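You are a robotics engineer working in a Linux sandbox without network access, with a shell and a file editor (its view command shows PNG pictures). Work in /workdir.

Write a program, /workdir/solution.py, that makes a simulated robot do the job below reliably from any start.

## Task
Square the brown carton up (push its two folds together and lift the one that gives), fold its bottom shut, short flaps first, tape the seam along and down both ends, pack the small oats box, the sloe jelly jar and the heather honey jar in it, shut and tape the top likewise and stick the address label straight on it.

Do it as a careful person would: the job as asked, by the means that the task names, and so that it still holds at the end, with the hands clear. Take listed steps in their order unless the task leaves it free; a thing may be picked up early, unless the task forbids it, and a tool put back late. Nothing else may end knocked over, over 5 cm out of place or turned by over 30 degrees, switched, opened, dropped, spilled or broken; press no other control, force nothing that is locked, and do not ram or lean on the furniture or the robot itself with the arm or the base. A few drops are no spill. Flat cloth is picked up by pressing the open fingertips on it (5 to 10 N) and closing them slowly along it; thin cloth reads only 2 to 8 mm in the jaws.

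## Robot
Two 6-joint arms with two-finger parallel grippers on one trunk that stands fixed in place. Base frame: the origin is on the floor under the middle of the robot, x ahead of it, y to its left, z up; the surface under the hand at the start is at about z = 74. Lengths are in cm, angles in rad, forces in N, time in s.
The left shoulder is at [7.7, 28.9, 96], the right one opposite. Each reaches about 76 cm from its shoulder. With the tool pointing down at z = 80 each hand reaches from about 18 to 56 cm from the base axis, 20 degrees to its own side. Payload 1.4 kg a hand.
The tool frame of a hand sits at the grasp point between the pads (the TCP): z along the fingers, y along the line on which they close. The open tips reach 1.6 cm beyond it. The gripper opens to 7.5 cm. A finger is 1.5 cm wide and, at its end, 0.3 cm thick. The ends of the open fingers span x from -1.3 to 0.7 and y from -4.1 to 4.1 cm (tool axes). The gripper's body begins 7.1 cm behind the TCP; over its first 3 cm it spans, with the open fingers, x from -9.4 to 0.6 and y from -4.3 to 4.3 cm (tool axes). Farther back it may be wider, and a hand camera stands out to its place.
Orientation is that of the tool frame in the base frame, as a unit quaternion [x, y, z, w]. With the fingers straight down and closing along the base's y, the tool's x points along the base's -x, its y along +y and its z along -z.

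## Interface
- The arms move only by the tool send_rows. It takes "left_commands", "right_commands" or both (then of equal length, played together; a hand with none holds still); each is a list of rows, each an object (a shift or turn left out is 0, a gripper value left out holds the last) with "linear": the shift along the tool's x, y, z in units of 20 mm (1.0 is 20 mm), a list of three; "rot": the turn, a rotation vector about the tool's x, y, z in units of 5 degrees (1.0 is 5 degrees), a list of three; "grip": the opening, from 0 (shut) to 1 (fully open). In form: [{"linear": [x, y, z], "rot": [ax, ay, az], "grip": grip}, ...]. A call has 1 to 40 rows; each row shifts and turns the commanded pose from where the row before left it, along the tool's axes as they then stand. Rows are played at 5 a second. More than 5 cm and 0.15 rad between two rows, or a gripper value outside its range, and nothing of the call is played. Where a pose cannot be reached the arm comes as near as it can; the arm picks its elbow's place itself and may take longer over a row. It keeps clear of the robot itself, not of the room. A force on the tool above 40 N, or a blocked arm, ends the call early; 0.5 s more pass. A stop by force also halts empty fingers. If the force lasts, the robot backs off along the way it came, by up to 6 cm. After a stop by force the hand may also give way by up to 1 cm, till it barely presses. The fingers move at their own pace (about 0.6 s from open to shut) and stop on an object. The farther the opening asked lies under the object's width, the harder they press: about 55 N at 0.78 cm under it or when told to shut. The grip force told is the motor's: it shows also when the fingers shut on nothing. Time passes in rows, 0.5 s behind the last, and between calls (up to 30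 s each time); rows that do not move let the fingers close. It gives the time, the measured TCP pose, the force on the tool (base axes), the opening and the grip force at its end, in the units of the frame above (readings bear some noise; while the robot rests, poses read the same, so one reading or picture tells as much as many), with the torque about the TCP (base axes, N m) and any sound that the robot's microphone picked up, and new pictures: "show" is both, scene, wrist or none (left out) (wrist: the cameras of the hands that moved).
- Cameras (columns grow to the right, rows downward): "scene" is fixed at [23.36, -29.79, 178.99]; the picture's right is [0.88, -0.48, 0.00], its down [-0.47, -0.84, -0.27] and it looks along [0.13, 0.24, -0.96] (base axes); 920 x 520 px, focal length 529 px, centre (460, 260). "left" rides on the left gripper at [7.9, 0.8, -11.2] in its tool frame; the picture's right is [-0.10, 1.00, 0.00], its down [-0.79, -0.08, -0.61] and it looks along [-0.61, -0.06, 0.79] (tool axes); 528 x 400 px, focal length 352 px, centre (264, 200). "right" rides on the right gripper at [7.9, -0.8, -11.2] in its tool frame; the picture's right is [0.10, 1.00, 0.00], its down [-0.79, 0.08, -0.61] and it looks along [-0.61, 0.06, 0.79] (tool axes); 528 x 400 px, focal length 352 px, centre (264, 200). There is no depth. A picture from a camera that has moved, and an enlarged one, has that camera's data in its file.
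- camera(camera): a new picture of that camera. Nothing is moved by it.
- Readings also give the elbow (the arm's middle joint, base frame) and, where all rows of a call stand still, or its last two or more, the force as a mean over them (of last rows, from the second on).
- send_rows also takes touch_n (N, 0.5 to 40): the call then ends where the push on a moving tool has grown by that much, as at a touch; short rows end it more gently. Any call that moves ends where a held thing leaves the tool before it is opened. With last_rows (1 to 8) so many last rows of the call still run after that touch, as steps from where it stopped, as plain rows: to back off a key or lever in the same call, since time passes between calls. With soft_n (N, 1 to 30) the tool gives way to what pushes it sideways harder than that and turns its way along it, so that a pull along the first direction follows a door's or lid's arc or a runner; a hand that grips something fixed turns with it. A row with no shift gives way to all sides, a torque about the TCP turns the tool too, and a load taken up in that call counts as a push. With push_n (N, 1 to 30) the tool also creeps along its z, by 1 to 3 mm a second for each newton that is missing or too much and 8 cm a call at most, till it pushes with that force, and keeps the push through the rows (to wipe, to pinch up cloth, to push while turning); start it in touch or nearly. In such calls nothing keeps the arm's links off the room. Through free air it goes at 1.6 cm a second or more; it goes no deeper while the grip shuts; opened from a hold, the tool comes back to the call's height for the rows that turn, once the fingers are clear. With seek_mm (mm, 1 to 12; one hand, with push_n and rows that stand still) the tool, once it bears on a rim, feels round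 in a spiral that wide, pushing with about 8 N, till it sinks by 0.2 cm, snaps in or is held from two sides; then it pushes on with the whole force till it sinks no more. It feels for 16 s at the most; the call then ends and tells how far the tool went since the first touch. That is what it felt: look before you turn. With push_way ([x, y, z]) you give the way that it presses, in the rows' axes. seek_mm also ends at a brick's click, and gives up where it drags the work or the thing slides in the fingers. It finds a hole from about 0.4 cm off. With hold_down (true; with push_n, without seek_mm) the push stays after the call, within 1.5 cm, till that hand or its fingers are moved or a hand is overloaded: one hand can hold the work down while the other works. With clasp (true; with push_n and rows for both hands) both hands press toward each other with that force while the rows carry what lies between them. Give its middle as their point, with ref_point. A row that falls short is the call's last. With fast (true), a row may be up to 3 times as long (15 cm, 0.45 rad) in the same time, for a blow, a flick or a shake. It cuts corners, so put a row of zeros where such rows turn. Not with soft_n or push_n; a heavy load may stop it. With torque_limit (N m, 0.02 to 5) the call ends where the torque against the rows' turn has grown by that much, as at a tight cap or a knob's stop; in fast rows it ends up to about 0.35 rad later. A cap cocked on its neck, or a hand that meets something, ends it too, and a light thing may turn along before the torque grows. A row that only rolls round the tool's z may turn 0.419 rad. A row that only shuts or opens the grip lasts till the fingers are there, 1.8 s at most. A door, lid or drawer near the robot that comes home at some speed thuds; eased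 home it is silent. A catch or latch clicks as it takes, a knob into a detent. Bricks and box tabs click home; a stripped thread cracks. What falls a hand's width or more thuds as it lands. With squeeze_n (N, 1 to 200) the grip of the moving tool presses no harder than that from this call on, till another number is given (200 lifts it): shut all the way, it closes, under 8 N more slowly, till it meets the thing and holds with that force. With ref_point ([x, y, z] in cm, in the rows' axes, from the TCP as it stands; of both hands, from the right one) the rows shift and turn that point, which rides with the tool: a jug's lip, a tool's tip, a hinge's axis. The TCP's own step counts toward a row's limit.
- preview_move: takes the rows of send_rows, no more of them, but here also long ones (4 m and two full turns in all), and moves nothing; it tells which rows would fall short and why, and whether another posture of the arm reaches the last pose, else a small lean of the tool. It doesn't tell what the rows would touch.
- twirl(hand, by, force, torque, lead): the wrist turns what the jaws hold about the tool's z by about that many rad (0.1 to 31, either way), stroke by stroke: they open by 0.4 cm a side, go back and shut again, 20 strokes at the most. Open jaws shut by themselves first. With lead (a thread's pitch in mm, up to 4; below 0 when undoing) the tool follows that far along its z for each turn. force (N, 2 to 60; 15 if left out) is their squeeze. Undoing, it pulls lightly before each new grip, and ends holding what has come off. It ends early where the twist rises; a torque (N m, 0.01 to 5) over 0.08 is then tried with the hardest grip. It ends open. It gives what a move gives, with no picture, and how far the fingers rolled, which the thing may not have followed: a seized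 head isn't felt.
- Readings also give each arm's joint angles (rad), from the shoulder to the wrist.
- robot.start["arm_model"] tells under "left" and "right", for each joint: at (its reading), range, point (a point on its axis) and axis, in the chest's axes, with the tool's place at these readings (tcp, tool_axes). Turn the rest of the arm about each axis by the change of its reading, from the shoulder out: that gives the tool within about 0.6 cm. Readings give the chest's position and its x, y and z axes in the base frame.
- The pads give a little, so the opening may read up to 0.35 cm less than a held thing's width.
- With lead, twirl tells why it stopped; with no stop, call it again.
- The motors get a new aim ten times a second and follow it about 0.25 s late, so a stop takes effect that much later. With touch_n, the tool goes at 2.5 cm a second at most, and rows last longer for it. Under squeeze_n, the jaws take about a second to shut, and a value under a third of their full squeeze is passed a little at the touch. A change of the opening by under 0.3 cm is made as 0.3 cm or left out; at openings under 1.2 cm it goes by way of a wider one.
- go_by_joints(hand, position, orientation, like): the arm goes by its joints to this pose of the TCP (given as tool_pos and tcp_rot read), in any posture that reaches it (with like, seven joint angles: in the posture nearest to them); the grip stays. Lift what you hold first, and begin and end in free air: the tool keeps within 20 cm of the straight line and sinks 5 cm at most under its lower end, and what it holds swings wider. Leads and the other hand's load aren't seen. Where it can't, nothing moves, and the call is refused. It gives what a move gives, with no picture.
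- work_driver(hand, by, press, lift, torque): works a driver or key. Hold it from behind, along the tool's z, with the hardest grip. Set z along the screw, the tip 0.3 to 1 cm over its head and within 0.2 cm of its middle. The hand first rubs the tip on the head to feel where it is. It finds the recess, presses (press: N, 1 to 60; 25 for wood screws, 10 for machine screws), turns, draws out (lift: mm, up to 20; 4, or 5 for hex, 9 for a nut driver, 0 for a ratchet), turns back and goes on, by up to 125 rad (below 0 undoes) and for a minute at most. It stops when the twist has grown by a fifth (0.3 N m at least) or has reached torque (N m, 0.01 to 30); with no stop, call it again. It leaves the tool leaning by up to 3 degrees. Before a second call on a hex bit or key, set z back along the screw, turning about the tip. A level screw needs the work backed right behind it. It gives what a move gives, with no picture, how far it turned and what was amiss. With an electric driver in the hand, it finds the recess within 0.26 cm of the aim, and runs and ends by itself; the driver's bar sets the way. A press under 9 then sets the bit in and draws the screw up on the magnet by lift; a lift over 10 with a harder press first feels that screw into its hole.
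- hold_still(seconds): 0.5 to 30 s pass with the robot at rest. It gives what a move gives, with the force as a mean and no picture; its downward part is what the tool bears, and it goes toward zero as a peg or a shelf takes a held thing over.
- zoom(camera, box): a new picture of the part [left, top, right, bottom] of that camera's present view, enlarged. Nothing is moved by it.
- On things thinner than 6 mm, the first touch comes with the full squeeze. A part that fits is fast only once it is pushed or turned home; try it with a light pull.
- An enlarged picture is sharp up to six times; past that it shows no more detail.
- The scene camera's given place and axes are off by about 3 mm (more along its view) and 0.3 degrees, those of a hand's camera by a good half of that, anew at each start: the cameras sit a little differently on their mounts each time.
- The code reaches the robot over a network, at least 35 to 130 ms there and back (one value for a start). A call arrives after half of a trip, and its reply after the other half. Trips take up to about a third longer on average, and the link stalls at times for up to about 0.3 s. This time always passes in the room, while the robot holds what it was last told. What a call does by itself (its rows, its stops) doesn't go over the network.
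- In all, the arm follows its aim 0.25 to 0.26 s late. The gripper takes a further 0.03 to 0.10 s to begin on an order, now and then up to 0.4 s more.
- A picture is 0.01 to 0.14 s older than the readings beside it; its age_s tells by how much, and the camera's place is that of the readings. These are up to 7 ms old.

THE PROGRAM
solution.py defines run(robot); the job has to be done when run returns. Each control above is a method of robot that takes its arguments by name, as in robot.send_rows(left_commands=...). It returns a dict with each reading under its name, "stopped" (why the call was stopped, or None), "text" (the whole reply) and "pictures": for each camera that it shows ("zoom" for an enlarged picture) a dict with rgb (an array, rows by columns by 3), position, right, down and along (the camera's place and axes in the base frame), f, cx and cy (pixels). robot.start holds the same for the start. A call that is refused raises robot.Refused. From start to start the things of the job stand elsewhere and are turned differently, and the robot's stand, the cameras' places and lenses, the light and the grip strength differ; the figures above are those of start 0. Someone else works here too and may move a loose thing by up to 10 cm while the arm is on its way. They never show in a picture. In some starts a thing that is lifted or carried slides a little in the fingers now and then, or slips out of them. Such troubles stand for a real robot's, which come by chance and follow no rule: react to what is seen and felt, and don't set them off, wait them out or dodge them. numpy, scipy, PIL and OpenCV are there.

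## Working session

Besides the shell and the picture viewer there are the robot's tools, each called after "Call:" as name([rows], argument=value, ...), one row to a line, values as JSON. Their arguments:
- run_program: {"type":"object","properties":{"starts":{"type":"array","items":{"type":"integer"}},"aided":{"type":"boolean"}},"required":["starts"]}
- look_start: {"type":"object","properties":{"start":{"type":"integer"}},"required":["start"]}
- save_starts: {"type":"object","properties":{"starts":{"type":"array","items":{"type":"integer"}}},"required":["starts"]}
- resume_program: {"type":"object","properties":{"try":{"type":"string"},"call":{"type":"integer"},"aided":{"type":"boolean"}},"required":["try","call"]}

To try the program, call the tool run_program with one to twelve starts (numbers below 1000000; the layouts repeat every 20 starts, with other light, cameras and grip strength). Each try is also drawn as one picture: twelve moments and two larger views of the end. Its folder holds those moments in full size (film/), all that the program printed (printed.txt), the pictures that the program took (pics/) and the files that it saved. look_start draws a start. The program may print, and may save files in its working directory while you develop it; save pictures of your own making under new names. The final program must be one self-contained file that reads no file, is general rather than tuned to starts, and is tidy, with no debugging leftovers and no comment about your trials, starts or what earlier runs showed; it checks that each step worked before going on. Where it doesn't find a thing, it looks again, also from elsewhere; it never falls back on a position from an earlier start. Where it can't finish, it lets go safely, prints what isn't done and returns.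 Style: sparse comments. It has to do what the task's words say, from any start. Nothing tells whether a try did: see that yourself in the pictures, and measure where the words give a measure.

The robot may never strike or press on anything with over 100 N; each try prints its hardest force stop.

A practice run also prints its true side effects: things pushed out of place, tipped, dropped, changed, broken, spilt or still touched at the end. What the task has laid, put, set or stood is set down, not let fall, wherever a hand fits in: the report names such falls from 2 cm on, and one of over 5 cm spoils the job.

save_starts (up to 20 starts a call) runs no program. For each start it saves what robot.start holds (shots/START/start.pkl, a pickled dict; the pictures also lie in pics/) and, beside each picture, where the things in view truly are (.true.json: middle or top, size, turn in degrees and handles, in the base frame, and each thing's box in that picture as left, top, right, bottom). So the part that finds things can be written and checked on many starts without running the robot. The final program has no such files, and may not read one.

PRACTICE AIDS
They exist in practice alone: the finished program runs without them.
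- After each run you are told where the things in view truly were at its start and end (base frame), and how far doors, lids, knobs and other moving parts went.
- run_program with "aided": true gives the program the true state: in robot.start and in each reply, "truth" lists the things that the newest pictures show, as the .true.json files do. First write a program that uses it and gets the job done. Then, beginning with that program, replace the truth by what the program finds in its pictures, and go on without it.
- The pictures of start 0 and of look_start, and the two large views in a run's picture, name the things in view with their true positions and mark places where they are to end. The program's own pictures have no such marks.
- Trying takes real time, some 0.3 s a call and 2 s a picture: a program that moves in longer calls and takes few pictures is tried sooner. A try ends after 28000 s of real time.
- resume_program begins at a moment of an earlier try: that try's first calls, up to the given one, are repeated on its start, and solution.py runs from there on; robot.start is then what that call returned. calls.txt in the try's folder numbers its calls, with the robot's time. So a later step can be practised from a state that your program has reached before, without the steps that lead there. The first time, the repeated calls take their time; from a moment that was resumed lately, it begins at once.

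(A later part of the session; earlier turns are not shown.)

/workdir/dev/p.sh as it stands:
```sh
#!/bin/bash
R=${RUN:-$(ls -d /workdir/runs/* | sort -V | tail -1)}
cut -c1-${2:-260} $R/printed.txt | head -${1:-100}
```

```bash
cd /workdir/dev; ./p.sh 70 150 | sed 's/c\[-\?0\. *-\?0\. *-1\.\] //'
```

```text
   shear [0.9490901888900352, 1.8, 2.1423565811354006]
[78.1] pinch | l [39.1 -4.2 97.3] e[ 0.1 -0.   0.3] r0.4 F[-1  1  1] w0.29 | r [ 45.8 -25.1  96.8] e[-0.  -0.3  0.3] r0.6 F[-1  0  1] w0.29
   o[ 45.8 -14.3  86.7] yaw-83 c[ 0. -0. -1.] th45.2 
[83.5] sheared | l [ 33.8 -13.7  98.1] e[-0.4  0.1  0.3] r1.4 F[-4  3 -2] w0.31 | r [ 41.5 -24.   97.6] e[ 0.8 -0.3  0.3] r3.6 F[0 1 0] w0.39
   o[ 38.6 -12.7  87. ] yaw-71 c[ 0.   -0.02 -1.  ] th135.0 
[86.6] square | l [29.6 -9.1 97.7] e[ 0.5 -0.5  0.8] r1.5 F[ 2 -4  6] w0.31 | r [ 40.2 -23.8  96.8] e[ 0.3 -0.7  0.3] r1.3 F[ 3 -2  3] w0.31
   o[ 38.3 -12.9  86.7] yaw-74 c[ 0.01 -0.01 -1.  ] th88.3 
-- ck square call 44
   o[ 38.2 -12.9  86.7] yaw-74 c[ 0. -0. -1.] th88.0 
   finger left 1.8 [ 0.09 -0.49 -0.87] [ 0.   0.9 -0.5]
   finger left 1.6 [ 0.2  -0.17 -0.97] [-0.5  0.8 -0.2]
18 [ 0.1 -0.3  0. ] 4.0 d-0.2   o[ 35.  -14.1  86.6] yaw-56 c[ 0.  0. -1.] th70.5 lB=6
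36 [-0.4  0.3  0.1] 5.1 d0.1   o[ 34.6 -14.7  86.6] yaw-53 th65.8 lB=8
62 [-0.6  0.8  0.8] 8.8 d1.0   o[ 34.9 -15.9  86.6] yaw-54 th63.4 fB=-4 lB=15 rB=4
91 [-0.8  2.   1.2] 7.5 d1.6   o[ 35.  -16.6  86.6] yaw-54 th63.1 fB=-12 kB=-7 lB=28 rB=6
125 [-0.6  1.9  3.7] 8.9 d1.8   o[ 35.1 -16.7  86.6] yaw-54 c[ 0. -0. -1.] th64.5 fB=-14 kB=-6 lB=34 rB=6
152 [0.2 0.6 4.5] 8.4 d1.8   o[ 35.1 -16.7  86.6] yaw-54 th64.5 fB=-17 kB=-8 lB=38 rB=6
   finger left 1.5 [ 0.38 -0.32 -0.87] [-0.4  0.8 -0.5]
[105.2] pin | l [28.2 -7.4 92.3] e[ 1.  -0.6  1.9] r3.6 F[1 1 5] w0.00
   o[ 32.4 -17.8  86.6] yaw-36 th49.3 fB=-11 lB=18
   finger right 1.6 [ 0.09  0.49 -0.87] [-0.9  0.5  0.2]
   finger right -0.5 [ 0.04  0.25 -0.97] [-0.9  0.5  0.1]
18 [ 0.1  0.  -0.2] 3.1 d-0.3   o[ 32.9 -17.3  86.6] yaw-30 c[ 0. -0. -1.] th46.8 fB=-12 lB=20 rB=5
36 [ 0.3 -0.2 -0.3] 4.0 d-0.2   o[ 33.6 -16.5  86.6] yaw-21 th46.0 fB=-12 lB=19 rB=4
62 [ 0.6 -0.5 -0.3] 2.6 d-0.1   o[ 33.9 -15.3  86.6] yaw-13 th41.7 fB=-14 lB=20 rB=4
91 [ 0.5 -0.9 -0.5] 2.0 d0.2   o[ 33.9 -14.6  86.6] yaw-9 th39.0 fB=-15 lB=20
125 [ 0.5 -0.9  0.4] 1.2 d0.4   o[ 33.9 -14.5  86.6] yaw-8 c[ 0. -0. -1.] th38.1 fB=-15 lB=20 rB=4
152 [-0.3 -0.4  0. ] 0.9 d0.6   o[ 33.9 -14.5  86.6] yaw-8 c[ 0. -0. -1.] th38.5 fB=-14 lB=19
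   o[ 34.3 -13.7  86.6] yaw-1 th36.6 fB=-14 lB=18
-- ck short call 81
```

```bash
cd /workdir/dev; wc -l *.py *.sh; cat kin.py rig.py
```

```text
   156 body.py
    13 crop.py
   203 dbg.py
    46 e1.py
    41 e10.py
    29 e11.py
    21 e12.py
    96 e13.py
    25 e14.py
    24 e15.py
    12 e2.py
    43 e3.py
    29 e4.py
     5 e5.py
    33 e6.py
    32 e7.py
    31 e8.py
    25 e9.py
    19 e_open.py
    28 gfit.py
    93 job.py
   107 kin.py
    22 lay.py
    44 mock.py
    15 mont.py
     5 res.py
     2 resume.py
   138 rig.py
    38 s1.py
    19 s2.py
   126 s_flaps.py
   161 s_open.py
    24 tools.py
     5 build.sh
     6 m.sh
     3 p.sh
  1719 total
import itertools
import math
import numpy as np
import cv2
from scipy.optimize import least_squares
from scipy.spatial.transform import Rotation

TABLE = 74.0
X, Y, Z = np.eye(3)
rad, deg = math.radians, math.degrees


def vec(*a):
    return np.array(a, float)


def unit(v):
    v = np.asarray(v, float)
    return v / np.linalg.norm(v)


def wrap(a, period=2 * math.pi):
    return (a + period / 2) % period - period / 2


def turn(axis, angle):
    return Rotation.from_rotvec(unit(axis) * angle).as_matrix()


def rotvec(R):
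    return Rotation.from_matrix(R).as_rotvec()


def pose(p=(0, 0, 0), R=np.eye(3)):
    T = np.eye(4)
    T[:3, :3], T[:3, 3] = R, p
    return T


def inv(T):
    return pose(-T[:3, :3].T @ T[:3, 3], T[:3, :3].T)


def apply(T, p):
    return np.asarray(p, float) @ T[:3, :3].T + T[:3, 3]


def axes(z, x=None, y=None):
    """Tool orientation with the fingers along z and its x (or y) as near as can be to the given one."""
    z = unit(z)
    x = unit(np.cross(y, z)) if x is None else unit(np.asarray(x, float) - z * np.dot(x, z))
    return np.column_stack([x, np.cross(z, x), z])


def blend(A, B, s):
    R = A[:3, :3] @ Rotation.from_rotvec(s * rotvec(A[:3, :3].T @ B[:3, :3])).as_matrix()
    return pose(A[:3, 3] + s * (B[:3, 3] - A[:3, 3]), R)


def gap(A, B):
    return np.linalg.norm(A[:3, 3] - B[:3, 3]), np.linalg.norm(rotvec(A[:3, :3].T @ B[:3, :3]))


# ---------------------------------------------------------------- arm kinematics

UPPER, FORE, BEND, LINK, HAND, OFFSET = 26.4, 25.22, 0.2402, 7.39, 16.68, 4.4
LOW = vec(-2.58, -1.535, 0.035, -1.535, 0.035, -2.059)
HIGH = vec(3.02, 2.059, 3.054, 1.535, 3.106, 2.059)
SIDE = {"left": 1.0, "right": -1.0}


def chain(hand, q):
    """Tool pose and the shoulder, elbow, wrist and hand-joint places for joint angles q."""
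    s = SIDE[hand]
    out = vec(math.cos(q[0]), -s * math.sin(q[0]), 0)
    side = np.cross(Z, out)
    lean = lambda a: math.sin(a) * out + math.cos(a) * Z
    shoulder = vec(6, 30 * s, 96) + 2 * out
    elbow = shoulder + UPPER * lean(q[1])
    wrist = elbow + FORE * lean(q[1] + q[2] - BEND)
    d = lean(q[1] + q[2] + q[3])
    joint = wrist + LINK * d
    x0 = np.cross(side, d)
    z = math.sin(q[4]) * d - s * math.cos(q[4]) * side
    x = math.cos(q[5]) * x0 - s * math.sin(q[5]) * np.cross(z, x0)
    return pose(joint + HAND * z + OFFSET * x, np.column_stack([x, np.cross(z, x), z])), (shoulder, elbow, wrist, joint)


def solve(hand, T):
    """Joint angles for a tool pose and the least room to any limit (below 0: out of reach)."""
    s = SIDE[hand]
    x, z = T[:3, 0], T[:3, 2]
    joint = T[:3, 3] - OFFSET * x - HAND * z - vec(6, 30 * s, 96)
    a = math.atan2(joint[1], joint[0])
    out = vec(math.cos(a), math.sin(a), 0)
    side = vec(-out[1], out[0], 0)
    pitch = wrap(math.atan2(z @ out, z[2]) - 2.4) + 2.4
    d = math.sin(pitch) * out + math.cos(pitch) * Z
    r, h = joint @ out - 2 - LINK * math.sin(pitch), joint[2] - LINK * math.cos(pitch)
    reach = math.hypot(r, h)
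    inner = math.acos(max(-1, min(1, (reach ** 2 - UPPER ** 2 - FORE ** 2) / (2 * UPPER * FORE))))
    q1 = wrap(math.atan2(r, h) - 1) + 1 - math.atan2(FORE * math.sin(inner), UPPER + FORE * math.cos(inner))
    x0 = np.cross(side, d)
    q = vec(-s * a, q1, inner + BEND, pitch - q1 - inner - BEND, math.atan2(z @ d, -s * (z @ side)),
            math.atan2(-s * (x @ np.cross(z, x0)), x @ x0))
    room = min((q - LOW).min(), (HIGH - q).min(), (UPPER + FORE - 0.5 - reach) / 10)
    return q, room


# ---------------------------------------------------------------- motion

DOWN = axes(-Z, x=-X)
OPENING = 7.5


class Failed(Exception):
    pass


class Rig:
    """Keeps both arms' commanded poses and turns waypoints into rows."""

    def __init__(self, robot):
        self.robot, self.last = robot, robot.start
        self.aim = {h: self.at(h) for h in SIDE}
        self.opening = {h: None for h in SIDE}

    def at(self, hand):
        return pose(self.last[hand + "_tool_pos"], Rotation.from_quat(self.last[hand + "_tcp_rot"]).as_matrix())

    def force(self, hand):
        return vec(*self.last[hand + "_contact_force"])

    def width(self, hand):
        return self.last[hand + "_width"]

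    def play(self, paths, grips=None, **options):
        """Plays one pose a row for each hand. Gives the reason of a stop, or None."""
        n = max(len(p) for p in paths.values())
        paths = {h: [self.aim[h]] + list(p) + [p[-1]] * (n - len(p)) for h, p in paths.items()}
        for first in range(0, n, 40):
            call = {}
            for h, path in paths.items():
                rows = []
                for i in range(first, min(first + 40, n)):
                    step = inv(path[i]) @ path[i + 1]
                    row = {"linear": (step[:3, 3] / 2).tolist(), "rot": (rotvec(step[:3, :3]) / rad(5)).tolist()}
                    if grips and grips.get(h) is not None:
                        g = grips[h][min(i, len(grips[h]) - 1)] if np.ndim(grips[h]) else grips[h]
                        row["grip"] = float(np.clip(g / OPENING, 0, 1))
                    rows.append(row)
                call[h + "_commands"] = rows
            self.last = self.robot.send_rows(**call, **options)
            stop = self.last["stopped"] or ("out of reach" if "out of reach" in self.last["text"] else None)
            for h, path in paths.items():
                part = path[first:first + 41]
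                self.aim[h] = self.nearest(h, part) if stop else part[-1]
            if "commanded pose is now the measured one" in self.last["text"]:
                self.aim = {h: self.at(h) for h in SIDE}
            if stop:
                return stop
        return None

    def nearest(self, hand, path):
        here = self.at(hand)
        fine = [blend(a, b, s) for a, b in zip(path, path[1:]) for s in np.linspace(0, 1, 11)]
        return min(fine, key=lambda T: gap(T, here)[0] + 5 * gap(T, here)[1])

    def move(self, left=None, right=None, speed=15.0, spin=0.6, grips=None, rest=0, **options):
        """Straight moves through waypoints; with both hands, their legs are played together."""
        ways = {h: [w] if np.ndim(w) == 2 else list(w) for h, w in (("left", left), ("right", right)) if w is not None}
        legs = max(len(w) for w in ways.values())
        paths, at = {h: [] for h in ways}, dict(self.aim)
        for k in range(legs):
            to = {h: w[min(k, len(w) - 1)] for h, w in ways.items()}
            n = max(max(gap(at[h], to[h])[0] / min(speed / 5, 4.9), gap(at[h], to[h])[1] / min(spin / 5, 0.147)) for h in ways)
            n = max(1, math.ceil(n - 1e-6))
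            for h in ways:
                paths[h] += [blend(at[h], to[h], (i + 1) / n) for i in range(n)]
            at.update(to)
        for h in paths:
            paths[h] += [paths[h][-1]] * rest
        return self.play(paths, grips, **options)

    def go(self, hand, way, grip=None, **options):
        return self.move(**{hand: way}, grips={hand: grip}, **options)

    def by_joints(self, hand, way, speed):
        """Rows that follow the joints' straight way through the waypoints."""
        qs = [np.clip(solve(hand, T)[0], LOW, HIGH) for T in [self.aim[hand]] + list(way)]
        fine = [blend(self.aim[hand], chain(hand, qs[0])[0], s) for s in np.linspace(0, 1, 21)]
        fine += [chain(hand, a + (b - a) * s)[0] for a, b in zip(qs, qs[1:]) for s in np.linspace(0, 1, 101)]
        path, at = [], self.aim[hand]
        for T, after in zip(fine, fine[1:]):
            d, a = gap(at, after)
            if d > speed / 5 or a > 0.14:
                path.append(T)
                at = T
        return path + [fine[-1]]

    def swing(self, left=None, right=None, grips=None, speed=22.0):
        ways = {h: [w] if np.ndim(w) == 2 else w for h, w in (("left", left), ("right", right)) if w is not None}
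        return self.play({h: self.by_joints(h, w, speed) for h, w in ways.items()}, grips)

    def jaws(self, hand, opening, **options):
        return self.play({hand: [self.aim[hand]] * 2}, {hand: opening}, **options)

    def shift(self, hand, by, **options):
        return self.go(hand, pose(by) @ self.aim[hand], **options)

    def settle(self, hand, goal, tries=2, within=0.2):
        """Takes up the lag of the soft joints."""
        for _ in range(tries):
            here = self.at(hand)
            d, a = gap(here, goal)
            if d < within and a < 0.02:
                break
            aim = self.aim[hand]
            self.go(hand, pose(aim[:3, 3] + goal[:3, 3] - here[:3, 3], goal[:3, :3] @ here[:3, :3].T @ aim[:3, :3]))

    def picture(self, camera, box=None):
        if box is None:
            return self.robot.camera(camera=camera)["pictures"][camera]
        return self.robot.zoom(camera=camera, box=[int(round(b)) for b in box])["pictures"]["zoom"]


def project(pic, p):
    d = np.asarray(p, float) - pic["position"]
    depth = d @ pic["along"]
    return np.stack([pic["cx"] + pic["f"] * (d @ pic["right"]) / depth, pic["cy"] + pic["f"] * (d @ pic["down"]) / depth], -1)


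def ray(pic, uv):
    uv = np.asarray(uv, float)
    return (pic["along"] + (uv[..., :1] - pic["cx"]) / pic["f"] * pic["right"] + (uv[..., 1:] - pic["cy"]) / pic["f"] * pic["down"])


def on_level(pic, uv, z):
    d = ray(pic, uv)
    return pic["position"] + d * (z - pic["position"][2]) / d[..., 2:]


def mount(hand):
    s = SIDE[hand]
    return vec(7.9, 0.8 * s, -11.2), axes(vec(-0.61, -0.06 * s, 0.79), x=vec(-0.10 * s, 1, 0))
```

```bash
cd /workdir/dev; cat body.py job.py
```

```text
TIP = vec(-0.2, 0, 1.6)
STIFF = vec(80, 80, 80, 10, 10, 10)


def tip(p, R, at=TIP):
    """Tool pose that has its point `at` on p."""
    return pose(np.asarray(p, float) - R @ at, R)


def ease(hand, T, at=TIP, spare=0.06):
    """The pose nearest to T that the arm can take, with the tool's point `at` left in place."""
    q, room = solve(hand, T)
    if room >= spare:
        return T
    low, high = LOW + spare, HIGH - spare
    low[2] = 0.62

    def miss(q):
        A = chain(hand, q)[0]
        return np.r_[apply(A, at) - apply(T, at), 0.5 * rotvec(A[:3, :3].T @ T[:3, :3])]
    return chain(hand, least_squares(miss, np.clip(q, low + 1e-3, high - 1e-3), bounds=(low, high)).x)[0]


def pushing(hand, T, *loads):
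    """The aim that brings the soft arm to T while it exerts these (force, tool point) loads."""
    q = solve(hand, T)[0]
    here, near = chain(hand, q)[0], [chain(hand, q + 1e-4 * d)[0] for d in np.eye(6)]
    torque = np.zeros(6)
    for load in loads:
        force, at = load if isinstance(load, tuple) else (load, TIP)
        torque += [(apply(N, at) - apply(here, at)) @ force / 1e-2 for N in near]
    return chain(hand, q + torque / STIFF)[0]


# ---------------------------------------------------------------- room to move

FINGER = vec((-0.3, 0.15, 1.2, 0.4), (-0.3, 0.3, 0.0, 0.6), (-1.8, 0.3, -0.4, 0.6), (-0.2, 0.6, -1.8, 0.8), (-2.2, 0.6, -2.2, 0.8),
             (-4.2, 0.7, -2.4, 0.8), (-0.6, 1.2, -4.0, 1.2), (-3.4, 1.2, -4.4, 1.2), (-6.2, 1.2, -4.2, 1.2),
             (-0.9, 1.6, -6.0, 1.6), (-4.4, 1.6, -6.0, 1.6), (-7.9, 1.6, -6.0, 1.6))
PALM = vec(*[(x, y, -7.9, 1.3) for x in (-8.4, -4.4, -0.4) for y in (-3.3, 0, 3.3)],
           *[(-4.4, 0, z, 3.0) for z in (-10.5, -13.5, -16.7)], (1.5, 0, -12.5, 1.5), (5, 0, -13, 1.5), (8.6, 0, -12.1, 2.2))
TIPS, LINKS = 10, 7


def balls(hand, T, opening=0.0, load=(), joints=None):
    """Rows of centre and radius: the fingertips first, then the hand, what it holds, and the forearm."""
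    one = FINGER + vec(0, opening / 2, 0, 0)
    local = np.vstack([np.stack([one, one * vec(1, -1, 1, 1)], 1).reshape(-1, 4), PALM, np.reshape(load, (-1, 4))])
    _, elbow, wrist, joint = joints or chain(hand, solve(hand, T)[0])[1]
    arm = np.vstack([(wrist + joint) / 2, wrist + np.linspace(0, 1, LINKS - 1)[:, None] * (elbow - wrist)])
    return np.column_stack([np.vstack([apply(T, local[:, :3]), arm]), np.r_[local[:, 3], [3.6] * LINKS]])


def block(T, size, rounding=0.0):
    return inv(T), np.asarray(size, float) / 2 - rounding, rounding


def clearance(cloud, blocks):
    least = 99.0
    for back, half, rounding in blocks:
        d = np.abs(apply(back, cloud[:, :3])) - half
        least = min(least, (np.linalg.norm(np.maximum(d, 0), axis=1) + np.minimum(d.max(1), 0) - cloud[:, 3]).min() - rounding)
    return least


def apart(one, other):
    return (np.linalg.norm(one[:, None, :3] - other[:, :3], axis=2) - one[:, None, 3] - other[:, 3]).min()


STAND = block(pose((-4, 0, 55.4)), (40, 80, 60))


def margin(hand, T, blocks=(), opening=0.0, load=(), worked=(), other=None):
    """Least room in cm to the joints' ends, the robot, the table and the blocks; the fingertips may touch `worked`."""
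    q, room = solve(hand, T)
    if room < -0.02:
        return 30 * room
    joints = chain(hand, q)[1]
    cloud = balls(hand, T, opening, load, joints)
    upper = np.column_stack([np.linspace(joints[0], joints[1], 8), [4.1] * 8])
    return min(30 * room, clearance(cloud, [STAND, *blocks]), apart(cloud[:-5], upper),
               1.0 + (cloud[TIPS:, 2] - cloud[TIPS:, 3]).min() - TABLE, 1.0 + clearance(cloud[TIPS:], worked),
               99 if other is None else apart(cloud, other) - 1.5)


# ---------------------------------------------------------------- the carton

LONG, SHORT, BOARD, FLAP = 11.0, 7.5, 0.35, 7.5
HINGE = {"front": 5.08, "back": 5.08, "left": 4.62, "right": 4.62}


class Carton:
    """Its frame has x along the front wall, y from there inward and z toward the end that is worked on."""

    def __init__(self, T, angle=math.pi / 2, flaps=None, lower=None):
        self.T, self.angle = T, angle
        self.flaps = dict(flaps or dict.fromkeys(HINGE, 0.0))
        self.lower = dict(lower or dict.fromkeys(HINGE, 0.0))
        self.a, self.b, self.u, self.o = T[:3].T

    def but(self, T=None, angle=None, **flaps):
        return Carton(self.T if T is None else T, self.angle if angle is None else angle, {**self.flaps, **flaps}, self.lower)

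    def wall(self, name):
        """Middle of the wall's inner face, the way along it, its inward normal and half its length."""
        s = self.a * math.cos(self.angle) + self.b * math.sin(self.angle)
        m = np.cross(s, self.u)
        return {"front": (self.o - SHORT * s, self.a, self.b, LONG), "back": (self.o + SHORT * s, self.a, -self.b, LONG),
                "left": (self.o - LONG * self.a, s, m, SHORT), "right": (self.o + LONG * self.a, s, -m, SHORT)}[name]

    def panels(self):
        """Frame (x along, y toward the free edge, z outward) and size of each wall and flap."""
        found = {}
        for name, h in HINGE.items():
            middle, along, inward, half = self.wall(name)
            parts = {name: (middle, self.u, -inward, 2 * h)}
            for key, up, f in ((name + " flap", self.u, self.flaps[name]), (name + " lower", -self.u, self.lower[name])):
                way = up * math.cos(f) + inward * math.sin(f)
                parts[key] = middle + h * up + FLAP / 2 * way, way, up * math.sin(f) - inward * math.cos(f), FLAP
            for key, (p, way, out, width) in parts.items():
                found[key] = pose(p + BOARD / 2 * out, np.column_stack([along, way, out])), vec(2 * half, width, BOARD)
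        return found

    def blocks(self, *skip):
        return [block(*panel) for name, panel in self.panels().items() if name not in skip]

    def cloud(self):
        grid = vec(*[(x, y, 0) for x in np.linspace(-0.5, 0.5, 6) for y in (-0.5, 0, 0.5)])
        points = np.vstack([apply(T, grid * size) for T, size in self.panels().values()])
        return np.column_stack([points, np.full(len(points), 0.2)])


def level(way):
    way = unit(np.asarray(way) * [1, 1, 0])
    return way, np.cross(Z, way)


def heading(angle):
    return vec(math.cos(angle), math.sin(angle), 0)


def azimuth(way):
    return math.atan2(way[1], way[0])


def lying(front, yaw, angle):
    """The carton on its front wall, whose middle is over this spot, with its bottom toward the robot."""
    a, n = level(heading(yaw))
    o = vec(front[0], front[1], TABLE + BOARD) + SHORT * (a * math.cos(angle) + Z * math.sin(angle))
    return Carton(pose(o, np.column_stack([a, Z, -n])), angle)


def standing(spot, yaw, height, angle=math.pi / 2):
    return Carton(pose((spot[0], spot[1], TABLE + height), turn(Z, yaw)), angle)


# ---------------------------------------------------------------- getting about

OTHER = {"left": "right", "right": "left"}
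ASIDE = {"left": chain("left", vec(-0.15, -0.3, 1.75, 1.3, 1.3, -1.45))[0], "right": chain("right", vec(-0.55, -0.3, 1.75, 1.25, 1.6, -1.55))[0]}


def joint_path(hand, way, step=3.0):
    qs = [np.clip(solve(hand, T)[0], LOW, HIGH) for T in way]
    path = [chain(hand, qs[0])[0]]
    for a, b in zip(qs, qs[1:]):
        n = max(1, math.ceil(np.abs(b - a) @ (30, 30, 22, 14, 10, 7) / step))
        path += [chain(hand, a + (b - a) * (i + 1) / n)[0] for i in range(n)]
    return path


def backed(T, by, up=0.0):
    return pose(T[:3, 3] - by * T[:3, 2] + up * Z, T[:3, :3])


class Mover(Rig):
    """Finds ways for the hands round what stands on the table."""

    def __init__(self, robot):
        super().__init__(robot)
        self.things, self.carton = {}, None
        self.load = {h: () for h in SIDE}

    def around(self, *skip):
        return [b for name, parts in self.things.items() if name not in skip for b in parts]

    def cloud(self, hand, T=None):
        return balls(hand, self.aim[hand] if T is None else T, self.width(hand), self.load[hand])

    def route(self, hand, goal, opening, other):
        start, blocks = self.aim[hand], self.around() + (self.carton.blocks() if self.carton else [])
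        room = lambda T: margin(hand, T, blocks, opening, self.load[hand], other=other)
        ends = room(start), room(goal)

        def lack(way, worst):
            most = -9.0
            for T in joint_path(hand, [start] + way)[1:-1]:
                far = [gap(T, E)[0] + 6 * gap(T, E)[1] for E in (start, goal)]
                most = max(most, min(2.0, *(e - 0.3 + 0.25 * d for e, d in zip(ends, far))) - room(T))
                if most >= worst:
                    break
            return most

        def ways():
            yield [goal]
            off = lambda T, back, up: ease(hand, backed(T, back, up), spare=0.1)
            steps = (3, 3), (0, 6), (7, 0), (6, 8), (0, 14), (8, 18)
            for one, two in sorted(((p, q) for p in steps for q in steps), key=lambda pq: sum(pq[0] + pq[1])):
                yield [off(start, *one), off(goal, *two), goal]
            luck = np.random.default_rng(0)
            for _ in range(120):
                q = (solve(hand, start)[0] + solve(hand, goal)[0]) / 2 + luck.normal(0, 0.4, 6) - vec(0.1, 0.3, 0, 0, 0, 0)
                one, two = (steps[i] for i in luck.integers(0, 4, 2))
                yield [off(start, *one), chain(hand, np.clip(q, LOW + 0.15, HIGH - 0.15))[0], off(goal, *two), goal]
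        best = 99.0, None
        for way in ways():
            short = lack(way, best[0])
            if short < best[0]:
                best = short, way
            if short <= 0:
                break
        return best

    def travel(self, left=None, right=None, grips=None, speed=24.0):
        """Takes one hand or both through free air."""
        goals = {h: T for h, T in (("left", left), ("right", right)) if T is not None}
        grips = grips or {}
        wide = {h: max(self.width(h), grips.get(h) or 0) for h in goals}
        plans = []
        for order in [list(goals), list(goals)[::-1]][:len(goals)]:
            at, plan = dict(self.aim), {}
            for h in order:
                plan[h] = self.route(h, goals[h], wide[h], self.cloud(OTHER[h], at[OTHER[h]]))
                at[h] = goals[h]
            plans.append((max(short for short, _ in plan.values()), {h: way for h, (_, way) in plan.items()}))
            if plans[-1][0] <= 0:
                break
        short, ways = min(plans, key=lambda p: p[0])
        if short > 0: print('   ! tight way', round(short,1), list(goals))
        paths = {h: self.by_joints(h, way, speed) for h, way in ways.items()}
        together = len(paths) == 2 and all(
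            apart(*(self.cloud(h, p[min(i, len(p) - 1)]) for h, p in paths.items())) > 3 for i in range(max(map(len, paths.values()))))
        for part in [paths] if together else [{h: p} for h, p in paths.items()]:
            stop = self.play(part, grips)
            if stop:
                return stop
        return None
```

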